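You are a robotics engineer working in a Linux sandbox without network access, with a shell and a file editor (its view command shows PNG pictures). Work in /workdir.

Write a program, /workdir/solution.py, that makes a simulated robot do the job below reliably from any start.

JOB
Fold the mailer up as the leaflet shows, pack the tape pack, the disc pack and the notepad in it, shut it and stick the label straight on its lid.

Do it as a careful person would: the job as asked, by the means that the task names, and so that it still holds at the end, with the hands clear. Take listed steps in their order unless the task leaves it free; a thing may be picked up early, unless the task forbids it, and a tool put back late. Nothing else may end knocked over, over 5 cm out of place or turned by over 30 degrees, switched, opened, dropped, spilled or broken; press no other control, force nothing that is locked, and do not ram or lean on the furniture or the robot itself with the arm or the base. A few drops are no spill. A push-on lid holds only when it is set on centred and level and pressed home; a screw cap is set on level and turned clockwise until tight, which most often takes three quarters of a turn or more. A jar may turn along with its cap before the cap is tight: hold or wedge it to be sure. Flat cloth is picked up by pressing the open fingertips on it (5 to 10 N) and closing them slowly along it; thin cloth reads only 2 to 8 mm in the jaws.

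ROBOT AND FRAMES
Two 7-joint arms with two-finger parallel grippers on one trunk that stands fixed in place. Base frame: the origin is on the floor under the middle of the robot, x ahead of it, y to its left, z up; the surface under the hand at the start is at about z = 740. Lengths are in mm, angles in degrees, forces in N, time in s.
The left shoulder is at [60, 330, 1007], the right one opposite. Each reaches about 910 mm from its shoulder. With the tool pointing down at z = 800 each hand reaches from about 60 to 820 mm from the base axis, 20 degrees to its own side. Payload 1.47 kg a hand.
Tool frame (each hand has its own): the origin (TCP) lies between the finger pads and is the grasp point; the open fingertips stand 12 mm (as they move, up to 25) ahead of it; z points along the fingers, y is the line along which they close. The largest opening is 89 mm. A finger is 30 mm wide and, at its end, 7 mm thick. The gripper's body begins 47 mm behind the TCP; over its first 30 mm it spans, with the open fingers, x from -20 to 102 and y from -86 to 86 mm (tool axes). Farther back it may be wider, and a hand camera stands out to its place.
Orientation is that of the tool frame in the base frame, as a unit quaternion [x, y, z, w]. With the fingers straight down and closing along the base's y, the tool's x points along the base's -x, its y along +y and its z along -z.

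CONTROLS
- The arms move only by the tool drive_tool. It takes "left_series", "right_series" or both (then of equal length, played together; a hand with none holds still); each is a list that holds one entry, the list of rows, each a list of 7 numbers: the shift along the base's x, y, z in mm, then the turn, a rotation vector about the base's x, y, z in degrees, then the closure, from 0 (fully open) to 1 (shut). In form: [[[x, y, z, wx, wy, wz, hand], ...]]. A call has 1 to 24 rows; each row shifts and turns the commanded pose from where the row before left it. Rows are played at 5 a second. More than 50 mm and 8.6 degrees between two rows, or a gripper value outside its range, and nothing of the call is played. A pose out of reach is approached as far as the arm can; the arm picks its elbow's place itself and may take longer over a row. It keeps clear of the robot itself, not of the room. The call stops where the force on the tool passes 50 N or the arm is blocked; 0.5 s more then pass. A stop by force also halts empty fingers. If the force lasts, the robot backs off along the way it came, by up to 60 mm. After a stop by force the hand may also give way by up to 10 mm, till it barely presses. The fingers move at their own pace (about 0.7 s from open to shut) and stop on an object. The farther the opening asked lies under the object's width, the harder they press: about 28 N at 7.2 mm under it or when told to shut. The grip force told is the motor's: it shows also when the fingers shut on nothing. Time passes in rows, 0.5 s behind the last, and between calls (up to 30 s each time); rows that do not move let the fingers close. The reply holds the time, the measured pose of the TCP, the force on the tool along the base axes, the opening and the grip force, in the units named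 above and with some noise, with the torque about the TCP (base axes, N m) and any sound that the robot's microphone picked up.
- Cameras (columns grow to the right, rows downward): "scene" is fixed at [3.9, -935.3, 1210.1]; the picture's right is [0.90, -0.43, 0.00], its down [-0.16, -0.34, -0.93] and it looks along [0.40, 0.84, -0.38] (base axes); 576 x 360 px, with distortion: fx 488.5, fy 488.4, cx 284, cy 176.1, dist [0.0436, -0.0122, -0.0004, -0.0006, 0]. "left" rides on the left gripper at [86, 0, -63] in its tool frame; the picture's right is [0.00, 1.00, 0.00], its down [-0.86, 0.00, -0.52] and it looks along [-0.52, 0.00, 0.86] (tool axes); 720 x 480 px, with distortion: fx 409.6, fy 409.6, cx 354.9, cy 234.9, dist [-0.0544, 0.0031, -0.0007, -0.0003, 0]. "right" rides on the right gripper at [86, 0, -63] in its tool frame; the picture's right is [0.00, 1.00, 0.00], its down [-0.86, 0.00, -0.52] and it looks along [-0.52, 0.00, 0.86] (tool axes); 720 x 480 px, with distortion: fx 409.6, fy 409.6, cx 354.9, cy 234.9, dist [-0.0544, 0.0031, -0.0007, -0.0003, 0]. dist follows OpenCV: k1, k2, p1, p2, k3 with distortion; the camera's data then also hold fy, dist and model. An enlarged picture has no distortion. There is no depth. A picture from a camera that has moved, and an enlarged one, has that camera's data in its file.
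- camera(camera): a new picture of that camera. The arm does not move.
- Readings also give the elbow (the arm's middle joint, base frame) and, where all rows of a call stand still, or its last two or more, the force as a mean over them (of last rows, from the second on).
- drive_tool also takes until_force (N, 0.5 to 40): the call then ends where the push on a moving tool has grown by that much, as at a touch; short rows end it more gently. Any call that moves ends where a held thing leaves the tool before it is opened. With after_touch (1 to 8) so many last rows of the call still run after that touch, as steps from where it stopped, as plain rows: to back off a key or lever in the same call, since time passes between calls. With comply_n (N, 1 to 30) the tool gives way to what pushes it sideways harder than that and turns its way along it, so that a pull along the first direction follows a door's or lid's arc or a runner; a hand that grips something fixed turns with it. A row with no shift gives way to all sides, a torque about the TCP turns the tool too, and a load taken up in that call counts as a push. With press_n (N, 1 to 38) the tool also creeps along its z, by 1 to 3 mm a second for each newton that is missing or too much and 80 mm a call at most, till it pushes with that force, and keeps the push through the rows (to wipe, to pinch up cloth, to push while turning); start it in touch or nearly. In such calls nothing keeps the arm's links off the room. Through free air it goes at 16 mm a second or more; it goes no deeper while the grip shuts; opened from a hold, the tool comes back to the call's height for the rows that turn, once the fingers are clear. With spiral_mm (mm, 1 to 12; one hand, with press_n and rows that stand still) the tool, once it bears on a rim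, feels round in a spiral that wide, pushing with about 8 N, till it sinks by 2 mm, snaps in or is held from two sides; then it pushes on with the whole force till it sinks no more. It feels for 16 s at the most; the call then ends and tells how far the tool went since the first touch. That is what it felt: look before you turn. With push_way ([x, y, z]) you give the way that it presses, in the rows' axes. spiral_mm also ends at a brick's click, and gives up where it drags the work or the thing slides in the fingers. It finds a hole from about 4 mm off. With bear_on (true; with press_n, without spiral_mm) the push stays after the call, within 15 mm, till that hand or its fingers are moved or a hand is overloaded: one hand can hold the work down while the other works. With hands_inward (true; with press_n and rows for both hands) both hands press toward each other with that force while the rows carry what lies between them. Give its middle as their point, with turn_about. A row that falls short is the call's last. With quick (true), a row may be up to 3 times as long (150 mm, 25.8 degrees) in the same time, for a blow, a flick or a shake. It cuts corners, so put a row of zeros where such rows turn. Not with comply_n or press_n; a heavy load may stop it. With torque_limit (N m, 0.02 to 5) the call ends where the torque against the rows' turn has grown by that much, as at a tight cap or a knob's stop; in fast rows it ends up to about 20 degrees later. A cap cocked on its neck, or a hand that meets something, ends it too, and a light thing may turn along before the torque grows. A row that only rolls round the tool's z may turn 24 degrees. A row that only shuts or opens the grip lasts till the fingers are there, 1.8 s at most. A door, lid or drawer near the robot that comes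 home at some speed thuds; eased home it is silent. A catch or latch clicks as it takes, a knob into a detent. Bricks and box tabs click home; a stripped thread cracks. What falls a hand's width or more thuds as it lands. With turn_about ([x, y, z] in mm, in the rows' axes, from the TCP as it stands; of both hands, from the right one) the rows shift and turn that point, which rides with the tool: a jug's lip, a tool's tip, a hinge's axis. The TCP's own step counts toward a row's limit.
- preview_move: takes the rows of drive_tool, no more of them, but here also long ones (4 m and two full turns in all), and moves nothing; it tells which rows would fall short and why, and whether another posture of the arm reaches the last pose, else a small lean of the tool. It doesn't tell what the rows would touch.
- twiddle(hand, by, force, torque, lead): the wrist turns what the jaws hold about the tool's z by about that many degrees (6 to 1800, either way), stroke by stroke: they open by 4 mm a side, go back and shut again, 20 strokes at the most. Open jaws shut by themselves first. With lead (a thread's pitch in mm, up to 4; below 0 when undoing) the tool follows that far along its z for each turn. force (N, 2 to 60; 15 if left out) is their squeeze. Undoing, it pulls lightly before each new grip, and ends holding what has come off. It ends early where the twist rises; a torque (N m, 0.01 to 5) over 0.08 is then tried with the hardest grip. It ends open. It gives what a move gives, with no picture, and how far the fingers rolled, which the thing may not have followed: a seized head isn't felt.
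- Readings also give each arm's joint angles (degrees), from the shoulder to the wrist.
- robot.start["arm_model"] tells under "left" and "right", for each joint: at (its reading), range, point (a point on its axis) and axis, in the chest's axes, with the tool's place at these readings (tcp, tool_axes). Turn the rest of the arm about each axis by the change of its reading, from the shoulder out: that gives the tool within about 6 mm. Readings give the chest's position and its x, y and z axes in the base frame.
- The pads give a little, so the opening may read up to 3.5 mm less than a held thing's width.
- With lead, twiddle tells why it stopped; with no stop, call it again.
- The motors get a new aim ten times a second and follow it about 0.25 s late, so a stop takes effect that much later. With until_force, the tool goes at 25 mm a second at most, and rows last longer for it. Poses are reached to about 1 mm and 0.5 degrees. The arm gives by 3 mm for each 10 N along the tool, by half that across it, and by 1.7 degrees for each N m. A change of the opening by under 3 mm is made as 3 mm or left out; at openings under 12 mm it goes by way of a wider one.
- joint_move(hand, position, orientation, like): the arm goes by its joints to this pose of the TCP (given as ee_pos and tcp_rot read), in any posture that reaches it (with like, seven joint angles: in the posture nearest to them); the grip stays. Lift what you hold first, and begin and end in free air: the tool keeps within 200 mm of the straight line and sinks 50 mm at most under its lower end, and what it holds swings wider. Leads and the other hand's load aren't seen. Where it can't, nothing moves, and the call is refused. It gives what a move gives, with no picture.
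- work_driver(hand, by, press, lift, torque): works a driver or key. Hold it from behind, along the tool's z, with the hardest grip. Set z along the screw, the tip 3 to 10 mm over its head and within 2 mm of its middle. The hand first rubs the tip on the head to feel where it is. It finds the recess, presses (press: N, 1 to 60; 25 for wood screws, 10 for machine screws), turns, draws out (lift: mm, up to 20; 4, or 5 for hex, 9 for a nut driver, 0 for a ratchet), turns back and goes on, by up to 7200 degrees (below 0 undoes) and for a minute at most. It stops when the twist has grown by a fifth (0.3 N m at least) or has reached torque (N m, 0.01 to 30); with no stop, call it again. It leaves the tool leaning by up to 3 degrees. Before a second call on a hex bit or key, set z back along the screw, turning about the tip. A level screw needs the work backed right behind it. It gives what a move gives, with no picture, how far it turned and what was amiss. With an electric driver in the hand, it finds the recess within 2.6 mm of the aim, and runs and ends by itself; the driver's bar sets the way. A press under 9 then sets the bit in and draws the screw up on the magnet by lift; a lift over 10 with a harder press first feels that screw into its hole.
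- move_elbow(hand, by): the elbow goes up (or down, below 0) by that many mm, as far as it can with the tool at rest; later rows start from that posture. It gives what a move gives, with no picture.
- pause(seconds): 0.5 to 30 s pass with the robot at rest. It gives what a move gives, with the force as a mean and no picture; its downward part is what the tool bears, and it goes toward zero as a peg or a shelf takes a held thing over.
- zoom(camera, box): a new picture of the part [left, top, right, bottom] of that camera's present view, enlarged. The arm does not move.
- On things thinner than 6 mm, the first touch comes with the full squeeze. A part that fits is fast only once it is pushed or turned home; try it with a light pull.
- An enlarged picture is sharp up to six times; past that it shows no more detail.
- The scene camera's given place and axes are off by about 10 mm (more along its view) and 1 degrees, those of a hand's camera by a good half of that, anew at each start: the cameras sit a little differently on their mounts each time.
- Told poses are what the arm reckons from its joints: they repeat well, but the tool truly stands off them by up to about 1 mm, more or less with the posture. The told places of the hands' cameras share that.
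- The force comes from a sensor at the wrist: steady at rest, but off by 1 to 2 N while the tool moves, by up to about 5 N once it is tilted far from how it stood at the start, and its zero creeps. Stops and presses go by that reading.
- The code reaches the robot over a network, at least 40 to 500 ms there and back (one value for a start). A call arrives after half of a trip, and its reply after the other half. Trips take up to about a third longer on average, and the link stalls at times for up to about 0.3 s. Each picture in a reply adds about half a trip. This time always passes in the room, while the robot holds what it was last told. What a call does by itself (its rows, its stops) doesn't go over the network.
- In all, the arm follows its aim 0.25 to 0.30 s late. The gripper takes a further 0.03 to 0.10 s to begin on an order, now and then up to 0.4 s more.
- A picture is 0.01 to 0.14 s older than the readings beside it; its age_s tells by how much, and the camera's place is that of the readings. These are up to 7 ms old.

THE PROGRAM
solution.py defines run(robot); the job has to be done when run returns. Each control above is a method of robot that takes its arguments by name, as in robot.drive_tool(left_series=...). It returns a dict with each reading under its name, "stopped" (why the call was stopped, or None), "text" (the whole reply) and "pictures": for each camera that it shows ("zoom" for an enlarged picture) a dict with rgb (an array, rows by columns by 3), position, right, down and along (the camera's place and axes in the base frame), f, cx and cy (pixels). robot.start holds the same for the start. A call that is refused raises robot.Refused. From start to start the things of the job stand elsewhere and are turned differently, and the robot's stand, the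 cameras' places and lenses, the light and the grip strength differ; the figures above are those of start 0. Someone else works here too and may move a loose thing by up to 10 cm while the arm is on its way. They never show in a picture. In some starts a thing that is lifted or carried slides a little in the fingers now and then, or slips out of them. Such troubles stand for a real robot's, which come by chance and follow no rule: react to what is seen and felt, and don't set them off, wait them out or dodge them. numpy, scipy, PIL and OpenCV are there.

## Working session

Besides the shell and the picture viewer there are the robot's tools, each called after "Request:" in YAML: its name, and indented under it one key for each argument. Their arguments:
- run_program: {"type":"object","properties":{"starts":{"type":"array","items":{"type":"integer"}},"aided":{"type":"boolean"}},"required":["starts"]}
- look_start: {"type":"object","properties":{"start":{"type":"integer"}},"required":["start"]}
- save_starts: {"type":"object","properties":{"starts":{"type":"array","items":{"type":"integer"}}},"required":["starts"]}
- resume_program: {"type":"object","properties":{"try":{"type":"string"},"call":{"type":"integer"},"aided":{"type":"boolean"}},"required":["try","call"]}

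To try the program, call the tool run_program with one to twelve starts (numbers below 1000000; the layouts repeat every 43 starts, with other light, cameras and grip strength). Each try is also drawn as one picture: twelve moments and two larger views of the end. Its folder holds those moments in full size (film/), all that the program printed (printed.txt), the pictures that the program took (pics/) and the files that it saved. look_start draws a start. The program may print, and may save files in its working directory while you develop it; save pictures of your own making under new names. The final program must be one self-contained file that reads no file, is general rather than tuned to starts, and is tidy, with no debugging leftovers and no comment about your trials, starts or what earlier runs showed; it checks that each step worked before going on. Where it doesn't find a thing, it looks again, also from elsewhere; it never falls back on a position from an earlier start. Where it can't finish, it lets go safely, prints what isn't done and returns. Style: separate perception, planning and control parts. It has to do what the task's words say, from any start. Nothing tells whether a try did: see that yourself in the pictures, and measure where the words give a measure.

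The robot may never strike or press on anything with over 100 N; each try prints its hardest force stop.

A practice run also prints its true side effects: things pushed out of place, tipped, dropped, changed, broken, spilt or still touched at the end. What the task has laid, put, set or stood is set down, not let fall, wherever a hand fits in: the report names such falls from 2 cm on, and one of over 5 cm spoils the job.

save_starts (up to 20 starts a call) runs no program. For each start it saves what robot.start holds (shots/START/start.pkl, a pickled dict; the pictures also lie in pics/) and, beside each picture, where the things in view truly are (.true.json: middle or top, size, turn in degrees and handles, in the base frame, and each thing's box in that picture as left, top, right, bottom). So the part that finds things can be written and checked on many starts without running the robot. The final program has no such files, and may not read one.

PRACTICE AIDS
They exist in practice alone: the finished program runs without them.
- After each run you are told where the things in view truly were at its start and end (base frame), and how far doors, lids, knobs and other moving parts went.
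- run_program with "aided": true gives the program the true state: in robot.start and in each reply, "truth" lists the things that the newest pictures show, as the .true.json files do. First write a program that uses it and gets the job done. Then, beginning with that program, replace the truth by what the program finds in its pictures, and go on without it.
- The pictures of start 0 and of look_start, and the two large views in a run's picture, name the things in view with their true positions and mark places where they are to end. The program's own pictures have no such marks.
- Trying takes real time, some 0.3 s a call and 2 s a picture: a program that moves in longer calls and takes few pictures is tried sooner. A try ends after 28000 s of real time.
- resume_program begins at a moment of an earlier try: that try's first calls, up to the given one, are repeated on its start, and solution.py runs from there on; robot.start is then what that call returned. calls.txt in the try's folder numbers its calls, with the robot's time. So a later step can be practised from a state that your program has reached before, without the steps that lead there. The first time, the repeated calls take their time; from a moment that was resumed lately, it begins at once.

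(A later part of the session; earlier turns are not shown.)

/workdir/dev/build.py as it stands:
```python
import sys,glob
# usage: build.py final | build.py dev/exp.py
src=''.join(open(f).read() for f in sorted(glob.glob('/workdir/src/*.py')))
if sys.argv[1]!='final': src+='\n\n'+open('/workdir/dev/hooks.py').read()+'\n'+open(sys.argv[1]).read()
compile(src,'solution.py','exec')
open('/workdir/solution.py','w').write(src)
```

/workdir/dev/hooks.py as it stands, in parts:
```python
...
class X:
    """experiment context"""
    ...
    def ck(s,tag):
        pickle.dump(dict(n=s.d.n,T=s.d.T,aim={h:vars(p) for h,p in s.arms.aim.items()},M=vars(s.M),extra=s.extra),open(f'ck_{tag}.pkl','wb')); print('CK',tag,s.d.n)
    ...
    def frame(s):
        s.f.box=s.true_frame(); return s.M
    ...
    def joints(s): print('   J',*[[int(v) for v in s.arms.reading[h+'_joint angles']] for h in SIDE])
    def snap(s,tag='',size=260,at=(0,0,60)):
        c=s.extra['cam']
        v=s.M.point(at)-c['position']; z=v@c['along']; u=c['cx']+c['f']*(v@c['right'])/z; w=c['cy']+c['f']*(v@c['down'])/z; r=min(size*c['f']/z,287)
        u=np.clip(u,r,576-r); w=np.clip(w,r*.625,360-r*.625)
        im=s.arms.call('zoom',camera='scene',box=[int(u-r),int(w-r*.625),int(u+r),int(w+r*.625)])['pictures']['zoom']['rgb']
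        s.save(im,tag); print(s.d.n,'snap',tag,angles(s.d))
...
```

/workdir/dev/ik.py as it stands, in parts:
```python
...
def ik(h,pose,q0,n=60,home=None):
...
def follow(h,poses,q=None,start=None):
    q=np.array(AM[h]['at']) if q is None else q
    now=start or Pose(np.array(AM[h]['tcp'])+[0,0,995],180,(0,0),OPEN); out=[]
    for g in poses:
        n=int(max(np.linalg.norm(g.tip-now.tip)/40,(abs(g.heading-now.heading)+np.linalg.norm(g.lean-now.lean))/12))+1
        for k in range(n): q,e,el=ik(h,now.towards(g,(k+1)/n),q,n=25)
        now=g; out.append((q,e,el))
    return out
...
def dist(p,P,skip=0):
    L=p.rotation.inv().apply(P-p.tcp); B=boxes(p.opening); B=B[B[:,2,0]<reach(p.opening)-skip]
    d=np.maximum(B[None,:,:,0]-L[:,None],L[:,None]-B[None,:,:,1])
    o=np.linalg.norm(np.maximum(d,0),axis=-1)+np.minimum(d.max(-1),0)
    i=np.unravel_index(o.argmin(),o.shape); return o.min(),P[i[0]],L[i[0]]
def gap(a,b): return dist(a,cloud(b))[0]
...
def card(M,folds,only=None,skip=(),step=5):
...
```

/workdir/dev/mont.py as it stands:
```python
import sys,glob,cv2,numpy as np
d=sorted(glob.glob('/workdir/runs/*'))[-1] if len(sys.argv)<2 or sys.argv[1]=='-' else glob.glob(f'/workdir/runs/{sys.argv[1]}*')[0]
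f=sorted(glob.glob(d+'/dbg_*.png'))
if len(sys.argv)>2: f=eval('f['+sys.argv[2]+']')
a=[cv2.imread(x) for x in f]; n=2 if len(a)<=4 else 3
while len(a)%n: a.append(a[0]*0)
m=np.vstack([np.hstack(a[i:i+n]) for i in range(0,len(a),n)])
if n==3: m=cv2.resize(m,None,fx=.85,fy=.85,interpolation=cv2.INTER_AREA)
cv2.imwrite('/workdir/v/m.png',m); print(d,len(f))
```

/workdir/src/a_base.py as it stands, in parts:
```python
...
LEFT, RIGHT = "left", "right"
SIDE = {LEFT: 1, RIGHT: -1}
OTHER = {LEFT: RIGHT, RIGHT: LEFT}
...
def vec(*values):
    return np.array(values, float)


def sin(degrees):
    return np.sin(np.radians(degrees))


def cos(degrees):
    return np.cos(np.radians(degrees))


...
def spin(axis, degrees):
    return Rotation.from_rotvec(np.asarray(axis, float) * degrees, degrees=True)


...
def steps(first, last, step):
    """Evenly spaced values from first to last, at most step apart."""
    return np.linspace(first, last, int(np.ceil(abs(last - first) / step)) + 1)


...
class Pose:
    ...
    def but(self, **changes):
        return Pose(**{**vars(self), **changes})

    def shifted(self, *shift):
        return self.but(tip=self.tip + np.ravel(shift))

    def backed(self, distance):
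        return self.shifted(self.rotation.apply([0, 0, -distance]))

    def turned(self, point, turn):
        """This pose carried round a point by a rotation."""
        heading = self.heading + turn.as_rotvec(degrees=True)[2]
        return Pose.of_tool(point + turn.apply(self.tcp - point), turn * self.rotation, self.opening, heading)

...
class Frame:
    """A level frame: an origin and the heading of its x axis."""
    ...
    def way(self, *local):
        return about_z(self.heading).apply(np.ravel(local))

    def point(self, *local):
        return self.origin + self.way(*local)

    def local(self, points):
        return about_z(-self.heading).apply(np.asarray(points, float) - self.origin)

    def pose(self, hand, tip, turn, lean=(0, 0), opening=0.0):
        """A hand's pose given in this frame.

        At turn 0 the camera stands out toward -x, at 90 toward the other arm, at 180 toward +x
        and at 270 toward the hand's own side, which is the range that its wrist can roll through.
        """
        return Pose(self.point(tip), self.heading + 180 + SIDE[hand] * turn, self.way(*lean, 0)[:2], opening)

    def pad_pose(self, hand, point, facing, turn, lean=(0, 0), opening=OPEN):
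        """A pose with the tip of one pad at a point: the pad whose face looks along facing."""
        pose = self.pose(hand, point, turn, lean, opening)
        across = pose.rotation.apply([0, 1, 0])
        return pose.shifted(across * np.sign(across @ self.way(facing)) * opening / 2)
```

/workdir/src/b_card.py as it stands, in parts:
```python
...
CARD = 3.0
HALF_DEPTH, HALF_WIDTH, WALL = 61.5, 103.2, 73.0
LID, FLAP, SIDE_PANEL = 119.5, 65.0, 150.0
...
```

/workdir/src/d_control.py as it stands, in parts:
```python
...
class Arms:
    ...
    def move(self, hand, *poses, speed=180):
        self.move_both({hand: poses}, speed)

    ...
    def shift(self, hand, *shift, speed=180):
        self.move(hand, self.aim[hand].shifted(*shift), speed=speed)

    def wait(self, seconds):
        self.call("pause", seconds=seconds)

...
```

View /workdir/v/m.png

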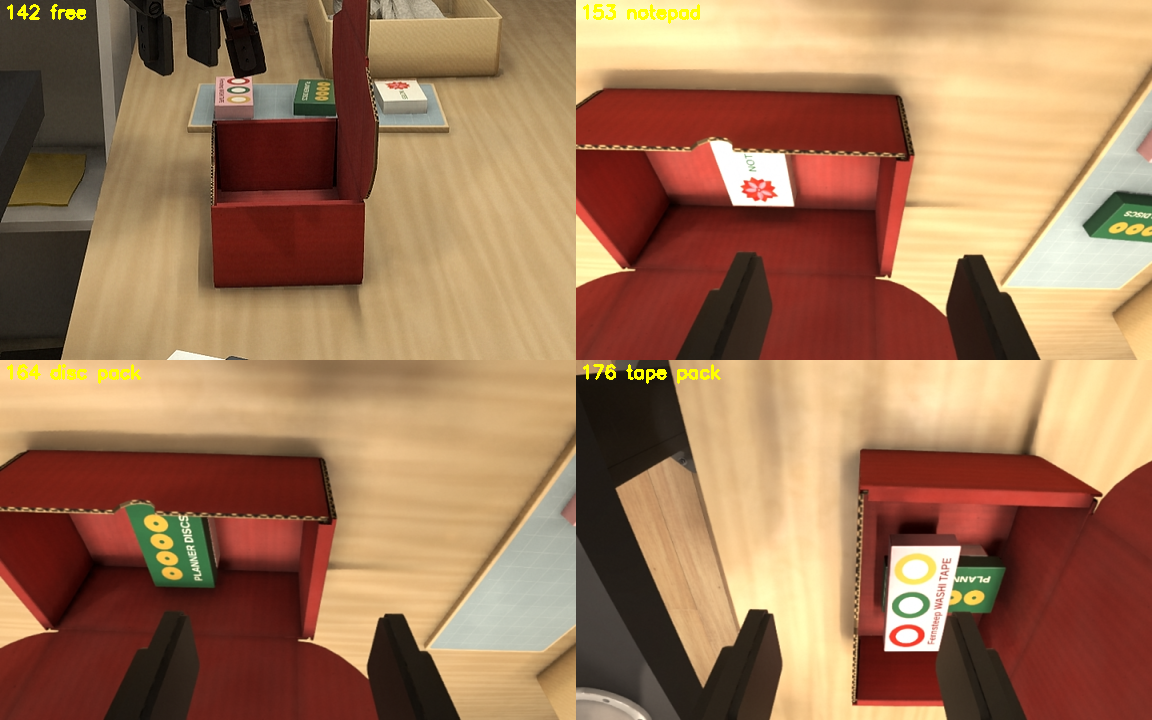

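```bash
cd /workdir; cat > src/g_shut.py <<'E'

# ---------------------------------------------------------------- control: shutting the lid

class Closer:
    """Creases the lid's flap and wings and tucks them into the tray."""

    HINGE_Z = WALL + CARD / 2

    def __init__(self, arms, box):
        self.arms = arms
        self.box = box

    def wall_grip(self, hand, opening=0.0):
        """The pose of a hand on the front end of a side wall, leaning away from the lid."""
        return self.box.pose(hand, (-28, SIDE[hand] * 100, 48), 0, (-22, 0), opening)

    def take_wall(self, hand):
        ready = self.wall_grip(hand, 40)
        self.arms.move(hand, ready.backed(110), ready.backed(50))
        self.arms.move(hand, ready, self.wall_grip(hand), self.wall_grip(hand), speed=80)

    def leave_wall(self, hand):
        self.arms.move(hand, self.wall_grip(hand, 34), speed=40)
        self.arms.move(hand, self.arms.aim[hand].backed(110))

    def flap_grip(self, angle, opening=0.0):
        """The pose of the left hand on the flap when that is folded by this angle."""
        upright = self.box.pose(LEFT, (HALF_DEPTH, 64, 228), 270, (0, 66), opening)
        return upright.turned(self.box.point(HALF_DEPTH, 0, self.HINGE_Z + LID), spin(self.box.way(0, -1, 0), angle))

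    def crease_flap(self, top=105, rest=50):
        arms, ready = self.arms, self.flap_grip(0, 60)
        arms.move(LEFT, ready.backed(60).shifted(self.box.way(-120, 60, 0)), ready.backed(60))
        arms.move(LEFT, ready, self.flap_grip(0), self.flap_grip(0), speed=80)
        arms.move(LEFT, *map(self.flap_grip, steps(0, top, 6)), speed=80)
        arms.move(LEFT, *map(self.flap_grip, steps(top, rest, 6)), speed=80)
        arms.move(LEFT, self.flap_grip(rest, 50), speed=40)
        arms.move(LEFT, arms.aim[LEFT].backed(110))

    def wing_push(self, hand, angle):
        """The shut fingers on the outside of a wing that is folded by this angle."""
        side, radius = SIDE[hand], 40
        x = HALF_DEPTH - radius * sin(angle) + np.interp(angle, (0, 90, 150), (14, 0, -6))
        y = 92 + radius * cos(angle) + 10 * sin(angle)
        return self.box.pose(hand, (x, side * y, 116), 270, (np.interp(angle, (30, 140), (0, -28)), side * 52))

    def crease_wing(self, hand, top=152):
        arms = self.arms
        start = self.wing_push(hand, 0).shifted(self.box.way(16, 0, 0))
        arms.move(hand, start.backed(70), start)
        arms.move(hand, *[self.wing_push(hand, angle) for angle in steps(0, top, 8)], speed=70)
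        arms.wait(8)
        arms.move(hand, *[self.wing_push(hand, angle) for angle in steps(top, 70, 10)], speed=70)
        arms.move(hand, arms.aim[hand].backed(70))

    def cage(self, angle):
        """The right hand astride lid and flap, with the lid shut by this angle and the flap folded well under."""
        lid, flap = min(angle, 89.9), max(60 - angle, 0)
        edge = vec(HALF_DEPTH - LID * sin(lid), 0, self.HINGE_Z + LID * cos(lid))
        depth = min(25, 43 * cos(lid) / max(sin(lid), 0.01))
        behind = depth * sin(lid) / cos(lid) + 2
        ahead = depth * sin(flap) / cos(flap) + 2
        return self.box.pose(RIGHT, edge + vec((behind - ahead) / 2, 0, 2 - depth), 270, opening=behind + ahead)

    def close(self):
        arms = self.arms
        start = self.cage(0)
        wide = start.but(opening=start.opening + 16)
        arms.move(RIGHT, wide.shifted(self.box.way(0, -150, 100)), wide.shifted(0, 0, 100))
        arms.move(RIGHT, wide.shifted(0, 0, 15), start, speed=60)
        for first, last in ((0, 30), (30, 55), (55, 72), (72, 88)):
            arms.move(RIGHT, *map(self.cage, steps(first, last, 4)), speed=50)
E
cat > dev/t1.py <<'E'
exec(open('/workdir/dev/ik.py').read())
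exec(open('/workdir/src/g_shut.py').read())
M=Frame((460,-60,740),0); c=Closer(None,M)
for h in SIDE:
    A=(0,30,60,90,120,140,152); ps=[c.wing_push(h,a) for a in A]
    r=follow(h,[ps[0].backed(70)]+ps)
    F=lambda a:{'back':90,'flap':50,h+' wing':a,h+' outer':90,h+' top':90,h+' inner':90}
    print(h,[int(e) for q,e,el in r],r[1][0],r[-1][0])
    print('  wing',[round(dist(p,card(M,F(a),only=[h+' wing'],step=2))[0]) for p,a in zip(ps,A)],'rest',[round(dist(p,card(M,F(a),only=['lid','flap',h+' top']))[0]) for p,a in zip(ps,A)],'gap',[round(gap(p,c.wall_grip(OTHER[h]))) for p in ps])
    g=c.wall_grip(h,40); r=follow(h,[g.backed(110),g]); print('  hold',[int(e) for q,e,el in r],r[-1][0],[round(dist(g,card(M,{'back':90,'front':90,'flap':50,h+' wing':a},only=['lid','flap','front',h+' wing']))[0]) for a in (0,60,90)])
print([round(gap(c.flap_grip(a),c.wall_grip(RIGHT))) for a in (0,50,105)])
for a in (0,15,30,45,60,72,88,90):
    p=c.cage(a); print(a,M.local(p.tip),round(p.opening),[round(dist(p,card(M,{'back':90,'front':90,'lid':a,'flap':min(120,180-a)},only=[n],step=1))[0],1) for n in('lid','flap','front')])
r=follow(RIGHT,[c.cage(a) for a in(0,45,88)]); print([int(e) for q,e,el in r],r[0][0],r[-1][0])
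E
python3 dev/t1.py
```

```text
left [0, 0, 0, 0, 0, 0, 0, 0] [ 20.  18. -10. 121.  71.  59.  50.] [ 31.   8.  -1. 138. 124.  34.   5.]
  wing [1, -1, 0, 1, 1, 2, 2] rest [32, 31, 32, 29, 27, 20, 13] gap [198, 186, 169, 147, 127, 118, 115]
  hold [0, 0] [ 33.   8.   7. 140. -48.  20. -97.] [6, 6, 6]
right [0, 0, 0, 0, 0, 0, 0, 0] [ 45.  30. -58. 119.  76.  85.  39.] [ 73.   3. -63. 147. 106.  47.   9.]
  wing [1, 0, 0, 1, 1, 1, 2] rest [32, 31, 32, 29, 27, 20, 13] gap [198, 186, 169, 147, 127, 118, 115]
  hold [0, 0] [  70.   -2.  -49.  154.  -56.   11. -105.] [6, 6, 6]
[156, 129, 119]
0 [ 40.   0. 171.] 47 [np.float64(2.0), np.float64(2.0), np.float64(120.2)]
15 [ 21.   0. 167.] 36 [np.float64(2.5), np.float64(2.9), np.float64(109.7)]
30 [  2.   0. 155.] 33 [np.float64(2.8), np.float64(2.8), np.float64(90.2)]
45 [-14.   0. 136.] 36 [np.float64(2.7), np.float64(2.6), np.float64(65.9)]
60 [-20.   0. 111.] 47 [np.float64(2.2), np.float64(2.2), np.float64(38.7)]
72 [-31.   0.  99.] 47 [np.float64(2.2), np.float64(2.2), np.float64(25.0)]
88 [-36.   0.  79.] 47 [np.float64(1.9), np.float64(2.2), np.float64(4.7)]
90 [-36.   0.  77.] 47 [np.float64(1.9), np.float64(2.9), np.float64(2.1)]
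[0, 0, 0] [ 69.  13. -40. 109.  10.  61. 114.] [ 75.   9. -38. 130.   8.  43. 120.]
```

```bash
cd /workdir; cat > dev/exp.py <<'E'
def run(robot):
    x=X(robot,('036','packed')); a=x.arms; M=x.frame(); c=Closer(a,M)
    a.move(LEFT,M.pose(LEFT,(-60,240,240),270))
    c.take_wall(RIGHT); x.joints()
    c.crease_flap(); x.snap('flap',at=(0,0,120)); x.ck('flap')
    c.crease_wing(LEFT); x.snap('lwing',at=(0,0,120)); x.ck('lwing')
    c.leave_wall(RIGHT); a.move(RIGHT,M.pose(RIGHT,(-60,-240,240),270))
    a.move(LEFT,M.pose(LEFT,(-80,200,200),0))
    c.take_wall(LEFT); x.joints()
    c.crease_wing(RIGHT); x.snap('rwing',at=(0,0,120))
    c.leave_wall(LEFT); a.move(LEFT,M.pose(LEFT,(-60,300,240),60)); x.snap('ready',at=(0,0,120)); x.ck('ready')
E
python3 dev/build.py dev/exp.py
```

```text
(no output)
```

Request:
resume_program:
  try: "runs/036_start5"
  call: 176
  aided: true

```text
start 5: the program ran to its end; ended at 448 s after 34 calls; force stops 0; side effects: none; picture: runs/037_start5/film.png
truly, at the start (base frame, mm): mailer middle [486.0, -121.0, 741.0], turned -93.0 degrees; tape pack middle [420.0, 291.0, 756.0], turned -91.0 degrees; mailer inside top [490.0, -121.0, 743.0], turned -93.0 degrees; disc pack middle [520.0, 284.0, 756.0], turned -98.0 degrees; notepad middle [620.0, 277.0, 756.0], turned -89.0 degrees; label middle [393.0, -451.0, 815.0], turned -116.0 degrees; mailer right front ear middle [382.0, -243.0, 741.0], turned to -0.0 degrees (shut 90.0, open 0.0); mailer front wall middle [388.0, -115.0, 741.0], turned to 0.0 degrees (shut 90.0, open 0.0); mailer right outer wall middle [477.0, -261.0, 741.0], turned to 0.0 degrees (shut 90.0, open 0.0); mailer right wall top middle [475.0, -300.0, 741.0], turned to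 0.0 degrees (shut 90.0, open 0.0); mailer right inner wall middle [473.0, -340.0, 741.0], turned to 0.0 degrees (shut 90.0, open 0.0); mailer right back ear middle [575.0, -254.0, 741.0], turned to 0.0 degrees (shut 90.0, open 0.0); mailer back wall middle [584.0, -127.0, 741.0], turned to -0.0 degrees (shut 90.0, open 0.0); mailer left front ear middle [397.0, 12.0, 741.0], turned to -0.0 degrees (shut 90.0, open 0.0); goods board middle [520.0, 284.0, 744.0], turned -94.0 degrees; mailer left inner wall middle [498.0, 98.0, 741.0], turned to 0.0 degrees (shut 90.0, open 0.0)
truly, at the end (base frame, mm): mailer middle [460.0, -60.0, 741.0], turned -91.0 degrees; tape pack middle [443.0, -61.0, 784.0], turned 91.0 degrees; disc pack middle [463.0, -61.0, 768.0], turned 180.0 degrees; notepad middle [462.0, -62.0, 751.0], turned -180.0 degrees; label middle [393.0, -451.0, 815.0], turned -116.0 degrees; mailer right lid wing middle [495.0, -154.0, 875.0], turned to 86.2 degrees (shut 90.0, open 0.0); mailer right wall top middle [458.0, -160.0, 814.0], turned to 91.4 degrees (shut 90.0, open 0.0); mailer right outer wall middle [458.0, -164.0, 778.0], turned to 89.6 degrees (shut 90.0, open 0.0); mailer right inner wall middle [458.0, -156.0, 778.0], turned to 88.1 degrees (shut 90.0, open 0.0); mailer right front ear middle [424.0, -160.0, 777.0], turned to 89.5 degrees (shut 90.0, open 0.0); mailer tuck flap middle [501.0, -61.0, 956.0], turned to 50.8 degrees (shut 90.0, open 0.0); mailer lid middle [524.0, -61.0, 874.0], turned to -1.3 degrees (shut 90.0, open 0.0); mailer back wall middle [522.0, -61.0, 778.0], turned to 89.3 degrees (shut 90.0, open 0.0); mailer front wall middle [398.0, -59.0, 778.0], turned to 89.5 degrees (shut 90.0, open 0.0); mailer left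 lid wing middle [498.0, 34.0, 875.0], turned to 85.3 degrees (shut 90.0, open 0.0); label feeder middle [426.0, -467.0, 777.0], turned -116.0 degrees
truly, parts that move: mailer right front ear turns from 90 (shut) to 0 (open) degrees: -0 at the start, -0 to 89.6 on the way, 89.5 at the end; mailer front wall turns from 90 (shut) to 0 (open) degrees: 0 at the start, 0 to 89.5 on the way, 89.5 at the end; mailer right outer wall turns from 90 (shut) to 0 (open) degrees: 0 at the start, 0 to 90 on the way, 89.6 at the end; mailer right wall top turns from 90 (shut) to 0 (open) degrees: 0 at the start, 0 to 93.1 on the way, 91.4 at the end; mailer right inner wall turns from 90 (shut) to 0 (open) degrees: 0 at the start, 0 to 88.1 on the way, 88.1 at the end; mailer right back ear turns from 90 (shut) to 0 (open) degrees: 0 at the start, 0 to 0 on the way, 0 at the end; mailer back wall turns from 90 (shut) to 0 (open) degrees: -0 at the start, -0 to 89.8 on the way, 89.3 at the end; mailer left front ear turns from 90 (shut) to 0 (open) degrees: -0 at the start, -0 to 89.9 on the way, 89.5 at the end
177 run L(-59,240,241)F(0,0,0)w0 B?90 F?89 lBE?90 lFE=90 lIW?88 lOW=90 lWT=92 rBE?90 rFE=90 rIW=87 rOW=90 rWT=92 M(0,0,1) 0 t0
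178 take_wall R(-47,-100,95)F(0,2,1)w40  
179 take_wall R(-27,-100,49)F(0,1,7)w10  M(-1,0,2) 0 t0
   J [21, -19, 1, 129, 0, 69, 111] [29, -1, -7, 154, -53, 10, -106]
180 crease_fl L(62,118,253)F(0,1,0)w60  
181 crease_fl L(61,65,228)F(0,1,0)w3  
182 crease_fl L(29,64,185)F(-2,2,2)w3 T=105 
183 crease_fl L(36,64,215)F(0,2,2)w3 T=51 
184 crease_fl L(35,63,216)F(0,1,-1)w50  M(-2,0,2) 0 t0
185 crease_fl L(0,165,244)F(0,1,0)w50  
186 snap flap B=89 F=89 lBE?90 lFE?90 lIW?88 lOW?90 lWT?92 rBE?90 rFE=90 rIW=88 rOW=90 rWT=92 T=51
CK flap 186
187 crease_wi L(92,131,117)F(0,1,0)w0  
188 crease_wi L(36,62,116)F(-1,2,0)w0 lLW=148 M(-1,-1,2) -1 t0
189 crease_wi  lLW=146 Lid=-2 
190 crease_wi L(27,115,116)F(0,1,0)w0 lLW=85 M(-2,0,2) 0 t0
191 crease_wi L(17,170,158)F(0,1,0)w0  
192 snap lwing B=89 F=90 lBE?90 lFE?90 lIW?88 lLW=85 lOW?90 lWT=92 Lid=-1 rBE?90 rFE=90 rIW=88 rOW=90 rWT=92 T?51
CK lwing 192
193 leave_wal R(-27,-100,48)F(0,2,0)w34  M(-2,0,1) 0 t0
194 leave_wal R(-70,-100,150)F(1,2,1)w34  
195 run R(-63,-191,209)F(0,1,1)w13  
196 run R(-59,-240,239)F(0,0,1)w0  
197 run L(-41,187,183)F(0,1,0)w0  
198 run L(-81,200,200)F(0,0,0)w0  
199 take_wall L(-48,100,95)F(0,0,0)w40  
200 take_wall L(-28,100,48)F(0,0,0)w10  M(-2,0,2) 0 t0
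   J [56, 8, -17, 141, -40, 17, -103] [-19, -29, 20, 136, 10, 71, 86]
201 crease_wi R(92,-133,116)F(1,2,3)w0  M(-1,0,2) 0 t0
202 crease_wi R(36,-61,116)F(1,3,2)w0 rLW=147 M(0,1,2) 1 t0
203 crease_wi   
204 crease_wi R(27,-115,117)F(1,2,2)w0 rLW=86 M(-1,0,2) 0 t0
205 crease_wi R(16,-170,159)F(2,3,2)w0  
206 snap rwing B=89 F=90 lBE?90 lFE=90 lIW=88 lLW=85 lOW=90 lWT=92 Lid=-1 rBE?90 rFE?90 rIW?88 rLW=86 rOW?90 rWT=91 T?51
207 leave_wal L(-27,100,48)F(0,0,0)w34  M(-1,0,1) 0 t0
208 leave_wal L(-71,100,149)F(0,0,0)w34  
209 run L(-59,300,240)F(1,1,0)w0  
210 snap ready B=89 F=90 lBE?90 lFE?90 lIW?88 lLW=85 lOW?90 lWT?91 Lid=-1 rBE?90 rFE=90 rIW=88 rLW=86 rOW=90 rWT=91 T=51
CK ready 210
```

```bash
cd /workdir
cat > dev/exp.py <<'E'
def run(robot):
    x=X(robot,('037','ready')); a=x.arms; M=x.frame(); c=Closer(a,M)
    start = c.cage(0); wide = start.but(opening=start.opening + 16)
    a.move(RIGHT, wide.shifted(M.way(0, -150, 100)), wide.shifted(0, 0, 100)); x.snap('above',at=(0,0,120))
    a.move(RIGHT, wide.shifted(0, 0, 25), speed=60)
    a.move(RIGHT, wide.shifted(0, 0, 12), start, speed=40); x.snap('caged',at=(0,0,120)); x.ck('caged')
    for first, last in ((0,15),(15, 30), (30, 45),(45,58), (58, 72), (72, 88)):
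        a.move(RIGHT, *map(c.cage, steps(first, last, 4)), speed=50); 
        if last in(30,58,72,88): x.snap(str(last),at=(0,0,100),size=200)
    x.ck('down')
E
python3 dev/build.py dev/exp.py
```

```text
(no output)
```

Request:
resume_program:
  try: "runs/037_start5"
  call: 210
  aided: true

```text
start 5: the program ran to its end; ended at 466 s after 15 calls; force stops 0; side effects: parcel lid is still touched; parcel flap is still touched; picture: runs/038_start5/film.png
truly, at the start (base frame, mm): mailer middle [486.0, -121.0, 741.0], turned -93.0 degrees; tape pack middle [420.0, 291.0, 756.0], turned -91.0 degrees; mailer inside top [490.0, -121.0, 743.0], turned -93.0 degrees; disc pack middle [520.0, 284.0, 756.0], turned -98.0 degrees; notepad middle [620.0, 277.0, 756.0], turned -89.0 degrees; label middle [393.0, -451.0, 815.0], turned -116.0 degrees; mailer right front ear middle [382.0, -243.0, 741.0], turned to -0.0 degrees (shut 90.0, open 0.0); mailer front wall middle [388.0, -115.0, 741.0], turned to 0.0 degrees (shut 90.0, open 0.0); mailer right outer wall middle [477.0, -261.0, 741.0], turned to 0.0 degrees (shut 90.0, open 0.0); mailer right wall top middle [475.0, -300.0, 741.0], turned to 0.0 degrees (shut 90.0, open 0.0); mailer right inner wall middle [473.0, -340.0, 741.0], turned to 0.0 degrees (shut 90.0, open 0.0); mailer right back ear middle [575.0, -254.0, 741.0], turned to 0.0 degrees (shut 90.0, open 0.0); mailer back wall middle [584.0, -127.0, 741.0], turned to -0.0 degrees (shut 90.0, open 0.0); mailer left front ear middle [397.0, 12.0, 741.0], turned to -0.0 degrees (shut 90.0, open 0.0); goods board middle [520.0, 284.0, 744.0], turned -94.0 degrees; mailer left inner wall middle [498.0, 98.0, 741.0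], turned to 0.0 degrees (shut 90.0, open 0.0)
truly, at the end (base frame, mm): mailer middle [458.0, -59.0, 742.0], turned -92.0 degrees; tape pack middle [441.0, -59.0, 784.0], turned 90.0 degrees; disc pack middle [462.0, -60.0, 768.0], turned 179.0 degrees; notepad middle [461.0, -61.0, 752.0], turned 180.0 degrees; label middle [393.0, -451.0, 815.0], turned -116.0 degrees; mailer tuck flap middle [418.0, -58.0, 906.0], turned to 67.5 degrees (shut 90.0, open 0.0); mailer lid middle [484.0, -59.0, 864.0], turned to 33.8 degrees (shut 90.0, open 0.0); mailer left lid wing middle [464.0, 34.0, 848.0], turned to 87.5 degrees (shut 90.0, open 0.0); mailer right lid wing middle [459.0, -152.0, 848.0], turned to 87.5 degrees (shut 90.0, open 0.0); mailer front wall middle [397.0, -57.0, 778.0], turned to 89.5 degrees (shut 90.0, open 0.0); mailer left wall top middle [461.0, 41.0, 814.0], turned to 91.1 degrees (shut 90.0, open 0.0); mailer right wall top middle [456.0, -159.0, 814.0], turned to 91.4 degrees (shut 90.0, open 0.0); mailer back wall middle [519.0, -60.0, 778.0], turned to 91.0 degrees (shut 90.0, open 0.0); mailer left inner wall middle [461.0, 38.0, 778.0], turned to 88.3 degrees (shut 90.0, open 0.0); mailer left front ear middle [427.0, 42.0, 777.0], turned to 89.6 degrees (shut 90.0, open 0.0); mailer right inner wall middle [456.0, -155.0, 778.0], turned to 88.1 degrees (shut 90.0, open 0.0)
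truly, parts that move: mailer right front ear turns from 90 (shut) to 0 (open) degrees: -0 at the start, -0 to 89.6 on the way, 89.5 at the end; mailer front wall turns from 90 (shut) to 0 (open) degrees: 0 at the start, 0 to 89.5 on the way, 89.5 at the end; mailer right outer wall turns from 90 (shut) to 0 (open) degrees: 0 at the start, 0 to 90 on the way, 89.6 at the end; mailer right wall top turns from 90 (shut) to 0 (open) degrees: 0 at the start, 0 to 92.4 on the way, 91.4 at the end; mailer right inner wall turns from 90 (shut) to 0 (open) degrees: 0 at the start, 0 to 88.1 on the way, 88.1 at the end; mailer right back ear turns from 90 (shut) to 0 (open) degrees: 0 at the start, 0 to 0 on the way, 0 at the end; mailer back wall turns from 90 (shut) to 0 (open) degrees: -0 at the start, -0 to 91.1 on the way, 91 at the end; mailer left front ear turns from 90 (shut) to 0 (open) degrees: -0 at the start, -0 to 89.6 on the way, 89.6 at the end
211 run R(40,1,272)F(0,1,1)w64 B=89 F=90 lBE=90 lFE?90 lIW=88 lLW=85 lOW?90 lWT=91 rBE?90 rFE?90 rIW=88 rLW=86 rOW?90 rWT=91 T=51 M(0,0,1) 0 t0
212 snap above B=89 F=90 lBE=90 lFE?90 lIW=88 lLW=85 lOW?90 lWT=91 Lid=-1 rBE?90 rFE?90 rIW=88 rLW=86 rOW?90 rWT=91 T=51
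213 run R(40,0,195)F(0,0,1)w64  
214 run R(43,0,178)F(0,-2,12)w52  M(0,0,2) 0 t0
215 snap caged B=89 F=90 lBE=90 lFE?90 lIW=88 lLW=85 lOW?90 lWT=91 Lid=-1 rBE?90 rFE?90 rIW=88 rLW=86 rOW?90 rWT=91 T=52
CK caged 215
216 run R(27,0,177)F(1,-4,15)w52 B=91 Lid=6 T=42 M(-1,1,2) 0 t0
217 run R(7,1,170)F(-2,-5,25)w57 Lid=15 T=36 M(-1,1,2) -1 t0
218 snap 30 B=91 F=90 lBE?90 lFE?90 lIW=88 lLW=85 lOW?90 lWT=91 Lid=15 rBE?90 rFE?90 rIW=88 rLW=86 rOW=90 rWT=91 T=36
219 run R(-8,2,149)F(-3,-6,23)w74 Lid=23 T=41 
220 run R(-12,2,131)F(-1,-5,25)w86 T=56 
221 snap 58 B=91 F=90 lBE?90 lFE=90 lIW=88 lLW=85 lOW?90 lWT=91 Lid=24 rBE?90 rFE?90 rIW=88 rLW=86 rOW?90 rWT=91 T=56
222 run R(-22,3,117)F(-2,-3,27)w90 lLW=87 Lid=32 T=62 M(-2,1,2) -1 t0
223 snap 72 B=91 F=90 lBE?90 lFE=90 lIW=88 lLW=87 lOW?90 lWT=91 Lid=32 rBE?90 rFE?90 rIW=88 rLW=87 rOW?90 rWT=91 T=62
224 run R(-20,4,109)F(-2,-9,46)w91 Lid=34 rLW=88 T=68 
225 snap 88 B=91 F=90 lBE?90 lFE=90 lIW=88 lLW=88 lOW?90 lWT=91 Lid=34 rBE?90 rFE?90 rIW=88 rLW=88 rOW?90 rWT=91 T=68
CK down 225
```

```bash
cd /workdir; python3 dev/mont.py
```

```text
/workdir/runs/038_start5 6
```

View /workdir/v/m.png

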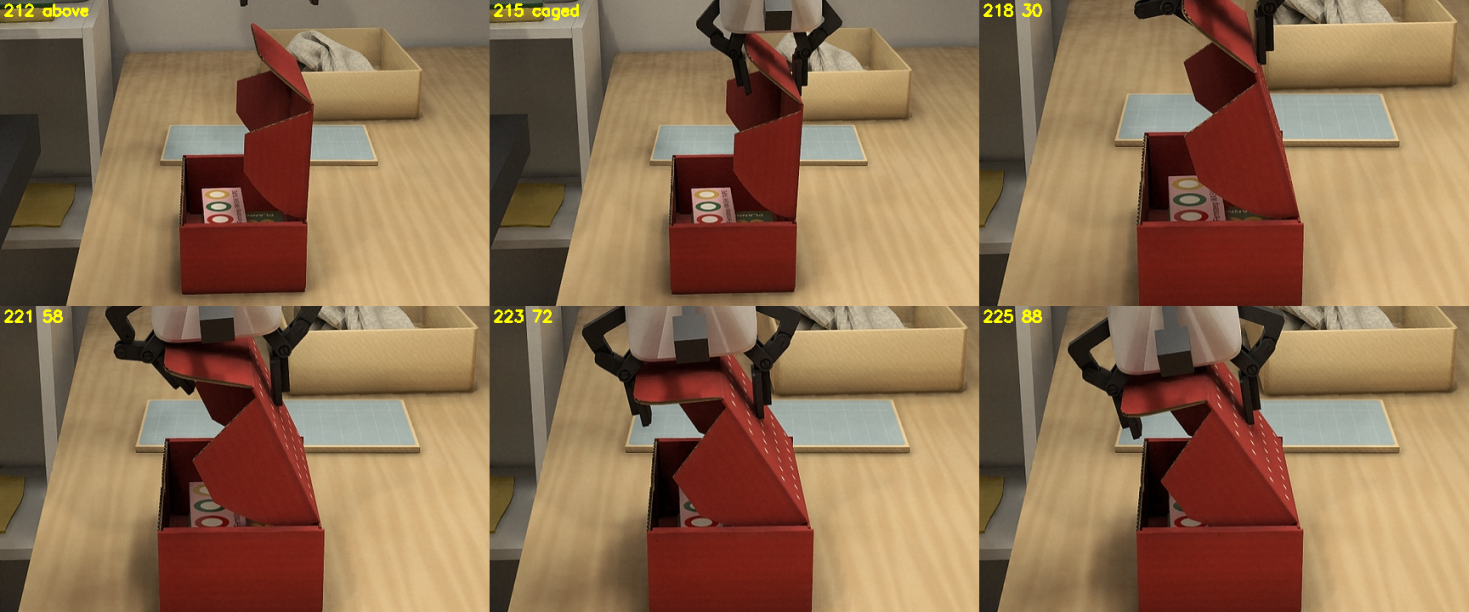

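```bash
cd /workdir; sed -i 's/depth = min(25, 43 \* cos(lid)/depth = min(22, 38 * cos(lid)/' src/g_shut.py
cat > dev/exp.py <<'E'
def run(robot):
    x=X(robot,('037','ready')); a=x.arms; M=x.frame(); c=Closer(a,M)
    start = c.cage(0); top=M.pose(RIGHT,(49,0,200),270,opening=36)
    a.move(RIGHT, top.shifted(M.way(0, -150, 70)), top.shifted(0, 0, 60))
    a.move(RIGHT, top, speed=60); x.snap('top',at=(0,0,140),size=200)
    a.move(RIGHT, start, speed=40); x.snap('caged',at=(0,0,140),size=200); x.ck('caged')
    for first, last in ((0,15),(15, 30), (30, 45),(45,58), (58, 72), (72, 88)):
        a.move(RIGHT, *map(c.cage, steps(first, last, 4)), speed=50); 
        if last in(30,58,72,88): x.snap(str(last),at=(0,0,100),size=200)
    x.ck('down')
E
python3 dev/build.py dev/exp.py
```

```text
(no output)
```

Request:
resume_program:
  try: "runs/037_start5"
  call: 210
  aided: true

```text
start 5: the program ran to its end; ended at 465 s after 15 calls; force stops 0; side effects: parcel lid is still touched; picture: runs/039_start5/film.png
truly, at the start (base frame, mm): mailer middle [486.0, -121.0, 741.0], turned -93.0 degrees; tape pack middle [420.0, 291.0, 756.0], turned -91.0 degrees; mailer inside top [490.0, -121.0, 743.0], turned -93.0 degrees; disc pack middle [520.0, 284.0, 756.0], turned -98.0 degrees; notepad middle [620.0, 277.0, 756.0], turned -89.0 degrees; label middle [393.0, -451.0, 815.0], turned -116.0 degrees; mailer right front ear middle [382.0, -243.0, 741.0], turned to -0.0 degrees (shut 90.0, open 0.0); mailer front wall middle [388.0, -115.0, 741.0], turned to 0.0 degrees (shut 90.0, open 0.0); mailer right outer wall middle [477.0, -261.0, 741.0], turned to 0.0 degrees (shut 90.0, open 0.0); mailer right wall top middle [475.0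, -300.0, 741.0], turned to 0.0 degrees (shut 90.0, open 0.0); mailer right inner wall middle [473.0, -340.0, 741.0], turned to 0.0 degrees (shut 90.0, open 0.0); mailer right back ear middle [575.0, -254.0, 741.0], turned to 0.0 degrees (shut 90.0, open 0.0); mailer back wall middle [584.0, -127.0, 741.0], turned to -0.0 degrees (shut 90.0, open 0.0); mailer left front ear middle [397.0, 12.0, 741.0], turned to -0.0 degrees (shut 90.0, open 0.0); goods board middle [520.0, 284.0, 744.0], turned -94.0 degrees; mailer left inner wall middle [498.0, 98.0, 741.0], turned to 0.0 degrees (shut 90.0, open 0.0)
truly, at the end (base frame, mm): mailer middle [468.0, -61.0, 741.0], turned -91.0 degrees; label middle [393.0, -451.0, 815.0], turned -116.0 degrees; mailer lid middle [468.0, -61.0, 818.0], turned to 85.2 degrees (shut 90.0, open 0.0); mailer tuck flap middle [389.0, -60.0, 796.0], turned to 57.9 degrees (shut 90.0, open 0.0); mailer front wall middle [406.0, -60.0, 778.0], turned to 89.9 degrees (shut 90.0, open 0.0); mailer left wall top middle [469.0, 40.0, 814.0], turned to 91.1 degrees (shut 90.0, open 0.0); mailer right wall top middle [466.0, -161.0, 814.0], turned to 91.4 degrees (shut 90.0, open 0.0); mailer right lid wing middle [465.0, -153.0, 791.0], turned to 89.1 degrees (shut 90.0, open 0.0); mailer back wall middle [528.0, -61.0, 778.0], turned to 91.1 degrees (shut 90.0, open 0.0); mailer left outer wall middle [469.0, 43.0, 778.0], turned to 89.6 degrees (shut 90.0, open 0.0); mailer right outer wall middle [466.0, -164.0, 778.0], turned to 89.6 degrees (shut 90.0, open 0.0); goods board middle [520.0, 284.0, 744.0], turned -94.0 degrees; label feeder middle [426.0, -467.0, 777.0], turned -116.0 degrees
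truly, parts that move: mailer right front ear turns from 90 (shut) to 0 (open) degrees: -0 at the start, -0 to -0 on the way, -0 at the end; mailer front wall turns from 90 (shut) to 0 (open) degrees: 0 at the start, 0 to 89.9 on the way, 89.9 at the end; mailer right outer wall turns from 90 (shut) to 0 (open) degrees: 0 at the start, 0 to 89.6 on the way, 89.6 at the end; mailer right wall top turns from 90 (shut) to 0 (open) degrees: 0 at the start, 0 to 91.4 on the way, 91.4 at the end; mailer right inner wall turns from 90 (shut) to 0 (open) degrees: 0 at the start, 0 to 0 on the way, 0 at the end; mailer right back ear turns from 90 (shut) to 0 (open) degrees: 0 at the start, 0 to 0 on the way, 0 at the end; mailer back wall turns from 90 (shut) to 0 (open) degrees: -0 at the start, -0 to 91.1 on the way, 91.1 at the end; mailer left front ear turns from 90 (shut) to 0 (open) degrees: -0 at the start, -0 to 89.6 on the way, 89.6 at the end
211 run R(49,0,261)F(0,0,1)w36 B=89 F=90 lBE=90 lFE=90 lIW=88 lLW?85 lOW?90 lWT=91 rBE?90 rFE?90 rIW?88 rLW=86 rOW=90 rWT=91 T=51 M(0,0,1) 0 t0
212 run R(49,0,201)F(-1,0,4)w36 Lid=2 T=78 
213 snap top B=90 F=90 lBE=90 lFE?90 lIW=88 lLW=85 lOW=90 lWT=91 Lid=2 rBE?90 rFE?90 rIW?88 rLW=86 rOW=90 rWT=91 T=78
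214 run R(42,0,177)F(-1,-1,7)w42 Lid=8 T=117 
215 snap caged B=90 F=90 lBE=90 lFE?90 lIW=88 lLW=85 lOW=90 lWT=91 Lid=8 rBE?90 rFE?90 rIW?88 rLW=86 rOW=90 rWT=91 T=117
CK caged 215
216 run R(23,0,172)F(0,1,4)w33 B=91 Lid=12 T=113 
217 run R(3,1,161)F(0,1,6)w32 Lid=24 T=109 
218 snap 30 B=91 F=90 lBE=90 lFE?90 lIW=88 lLW=85 lOW=90 lWT=91 Lid=24 rBE?90 rFE?90 rIW?88 rLW=86 rOW=90 rWT=91 T=109
219 run R(-15,1,141)F(-1,0,5)w34 lLW=88 Lid=39 rLW=88 T=114 M(-2,0,1) 0 t0
220 run R(-23,0,119)F(-1,0,4)w42 Lid=56 T=96 M(8,-1,1) 0 t0
221 snap 58 B=91 F=90 lBE?90 lFE=90 lIW=88 lLW=89 lOW=90 lWT=91 Lid=56 rBE?90 rFE?90 rIW?88 rLW=89 rOW=90 rWT=91 T=96
222 run R(-32,0,102)F(1,0,3)w41 Lid=70 T=72 
223 snap 72 B=91 F=90 lBE=90 lFE=90 lIW=88 lLW?89 lOW=90 lWT=91 Lid=70 rBE?90 rFE?90 rIW?88 rLW=89 rOW=90 rWT=91 T=72
224 run R(-38,0,81)F(2,0,5)w41 Lid=85 T=58 
225 snap 88 B=91 F=90 lBE=90 lFE=90 lIW=88 lLW?89 lOW=90 lWT=91 Lid=85 rBE?90 rFE?90 rIW?88 rLW=89 rOW=90 rWT=91 T=58
CK down 225
```

```bash
cd /workdir; python3 dev/mont.py
```

```text
/workdir/runs/039_start5 6
```

View /workdir/v/m.png

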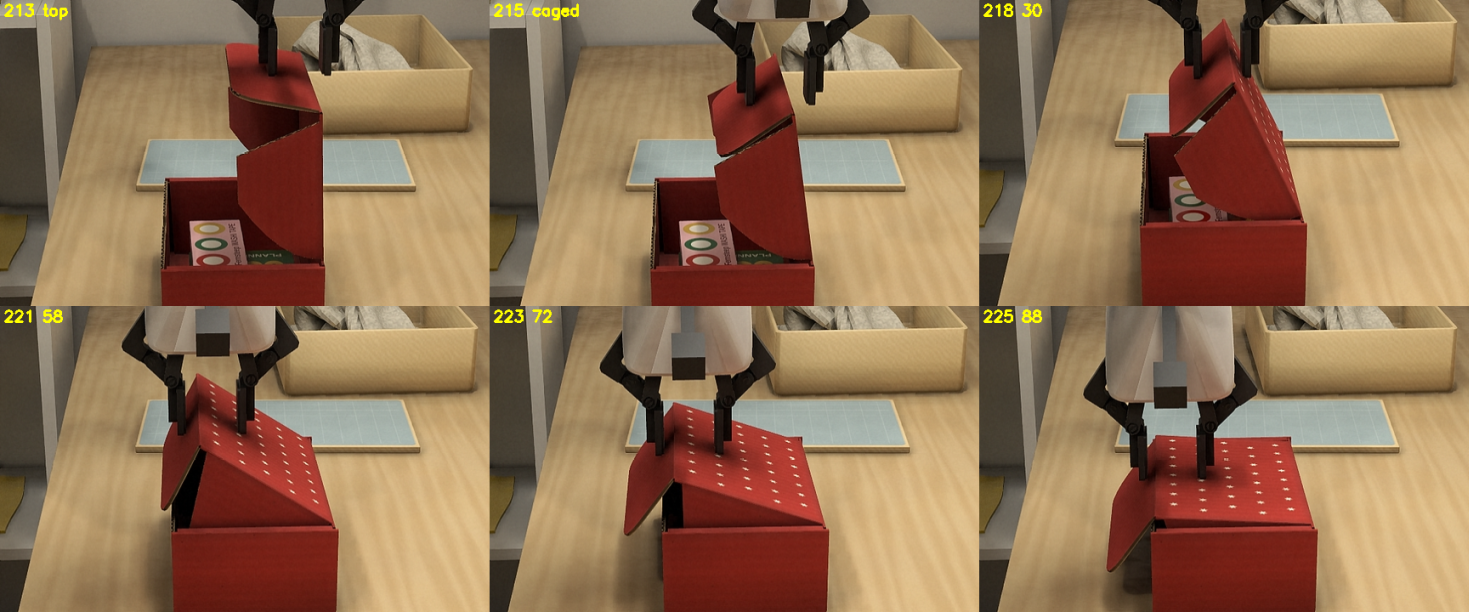

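```bash
cd /workdir; python3 - <<'E'
s=open('src/g_shut.py').read()
i=s.index('    def cage(')
s=s[:i]+'''    def on_lid(self, lid):
        """The point on the lid's outside that the rear finger bears on."""
        radius = LID - 62
        return vec(HALF_DEPTH - radius * sin(lid) + 2 * cos(lid), 0, self.HINGE_Z + radius * cos(lid) + 2 * sin(lid))

    def on_flap(self, lid, flap):
        """The point on the flap's outside that the front finger bears on."""
        edge = vec(HALF_DEPTH - LID * sin(lid), 0, self.HINGE_Z + LID * cos(lid))
        return edge + 46 * vec(-sin(lid + flap), 0, cos(lid + flap)) + 2 * vec(cos(lid + flap), 0, sin(lid + flap))

    def cage(self, lid, flap=122):
        """The right hand astride lid and flap, which keeps the flap folded well under."""
        front, rear = self.on_flap(lid, flap), self.on_lid(lid)
        span = rear - front
        lean = np.degrees(np.arctan2(-span[2], span[0]))
        return self.box.pose(RIGHT, (front + rear) / 2, 270, (lean, 0), np.linalg.norm(span))

    def tuck_path(self):
        """The right hand's way in three legs: fold the flap under, bring it into the tray, lay the lid down."""
        box, last = self.box, self.cage(62)
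        lean = box.local(box.origin + vec(*last.lean, 0))[0]
        fold = [box.pad_pose(RIGHT, self.on_flap(max(flap - 70, 0) / 8, flap), (1, 0, 0), 270, (22, 0), 62)
                for flap in steps(30, 112, 8)]
        lower = [self.cage(lid) for lid in steps(12, 62, 4)]
        lay = [box.pad_pose(RIGHT, self.on_lid(lid), (-1, 0, 0), 270, (np.interp(lid, (62, 76), (lean, 0)), 0),
                            np.interp(lid, (62, 76), (last.opening, 68))) for lid in steps(62, 90, 3)]
        return fold, lower, lay
'''
open('src/g_shut.py','w').write(s)
E
cat > dev/t1.py <<'E'
exec(open('/workdir/dev/ik.py').read())
exec(open('/workdir/src/g_shut.py').read())
M=Frame((460,-60,740),0); c=Closer(None,M)
A,B,C=c.tuck_path()
st=[(max(f-70,0)/8,max(f,51)) for f in steps(30,112,8)]+[(l,122) for l in steps(12,62,4)]+[(l,max(90,min(122,180-l-(l-62)))) for l in steps(62,90,3)]
r=follow(RIGHT,A+B+C)
for p,(l,f),(q,e,el) in list(zip(A+B+C,st,r))[::2]:
    print(int(l),int(f),M.local(p.tip),p.lean,round(p.opening),[float(round(dist(p,card(M,{'back':90,'front':90,'lid':l,'flap':f},only=[n],step=1))[0],1)) for n in('lid','flap','front')],int(e),q)
E
python3 dev/t1.py
```

```text
0 51 [ 69.  -0. 223.] [22.  0.] 62 [40.3, 16.6, 188.9] 0 [ 58.  48. -61.  63.  43. 111.  97.]
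0 51 [ 59.  -0. 216.] [22.  0.] 62 [28.5, 5.2, 178.1] 0 [ 61.  46. -62.  68.  42. 109.  96.]
0 59 [ 51.  -0. 207.] [22.  0.] 62 [18.8, 1.1, 166.4] 0 [ 64.  45. -63.  72.  41. 106.  96.]
0 74 [ 45.  -0. 196.] [22.  0.] 62 [13.4, 2.0, 153.4] 0 [ 66.  45. -63.  76.  41. 104.  95.]
2 89 [ 39.  -0. 183.] [22.  0.] 62 [10.4, 2.0, 138.8] 0 [ 68.  44. -64.  80.  41. 102.  94.]
4 104 [ 37.  -0. 169.] [22.  0.] 62 [10.5, 2.0, 126.0] 0 [ 69.  45. -64.  82.  42. 100.  94.]
12 122 [ 27.   0. 146.] [31.  0.] 58 [2.1, 2.0, 106.9] 0 [ 61.  50. -58.  74.  44. 108.  94.]
19 122 [ 18.   0. 141.] [23.  0.] 58 [2.1, 2.0, 92.9] 0 [ 72.  44. -63.  88.  42.  97.  93.]
27 122 [  9.   0. 134.] [16.  0.] 58 [2.0, 2.1, 78.5] 0 [ 84.  40. -69. 100.  41.  85.  93.]
35 122 [  2.   0. 127.] [8. 0.] 58 [2.0, 2.1, 63.8] 0 [ 96.  37. -75. 110.  40.  73.  94.]
42 122 [ -5.   0. 118.] [0. 0.] 58 [2.0, 2.1, 49.0] 0 [107.  36. -81. 120.  41.  62.  95.]
50 122 [-10.   0. 109.] [-7.  0.] 58 [1.9, 2.1, 34.4] 0 [117.  37. -86. 128.  44.  51.  95.]
58 122 [-14.   0.  99.] [-15.   0.] 58 [1.9, 2.2, 20.8] 0 [124.  39. -87. 135.  48.  40.  95.]
62 118 [-16.   0.  94.] [-19.   0.] 58 [1.9, -0.5, 14.2] 0 [127.  40. -87. 138.  51.  35.  95.]
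67 106 [-21.   0.  92.] [-11.   0.] 62 [1.9, -0.4, 11.2] 0 [122.  38. -86. 134.  48.  43.  95.]
73 95 [-26.   0.  91.] [-4.  0.] 66 [1.9, 2.1, 14.0] 0 [115.  36. -83. 129.  45.  52.  95.]
78 90 [-29.   0.  88.] [0. 0.] 68 [1.9, 4.9, 13.2] 0 [111.  36. -80. 126.  44.  56.  95.]
84 90 [-30.   0.  82.] [0. 0.] 68 [1.9, 5.9, 7.9] 0 [110.  36. -79. 126.  45.  55.  94.]
90 90 [-30.   0.  76.] [0. 0.] 68 [1.8, 6.5, 3.2] 0 [109.  36. -78. 127.  45.  55.  94.]
```

```bash
cd /workdir; cat > dev/exp.py <<'E'
def run(robot):
    x=X(robot,('037','ready')); a=x.arms; M=x.frame(); c=Closer(a,M)
    A,B,C=c.tuck_path()
    a.move(RIGHT, A[0].shifted(M.way(-40, -150, 60)), A[0].shifted(0, 0, 40))
    a.move(RIGHT, *A, speed=60); x.snap('fold',at=(0,0,140),size=200)
    for part in (B[:1],B[1:5],B[5:9],B[9:12],B[12:]): a.move(RIGHT,*part,speed=50)
    x.snap('lower',at=(0,0,100),size=200); x.ck('lower')
    for part in (C[:4],C[4:7],C[7:]): a.move(RIGHT,*part,speed=50)
    x.snap('lay',at=(0,0,100),size=200); x.ck('lay')
    a.shift(RIGHT,0,0,60,speed=30); x.snap('free',at=(0,0,100),size=200); a.wait(5)
E
python3 dev/build.py dev/exp.py
```

```text
(no output)
```

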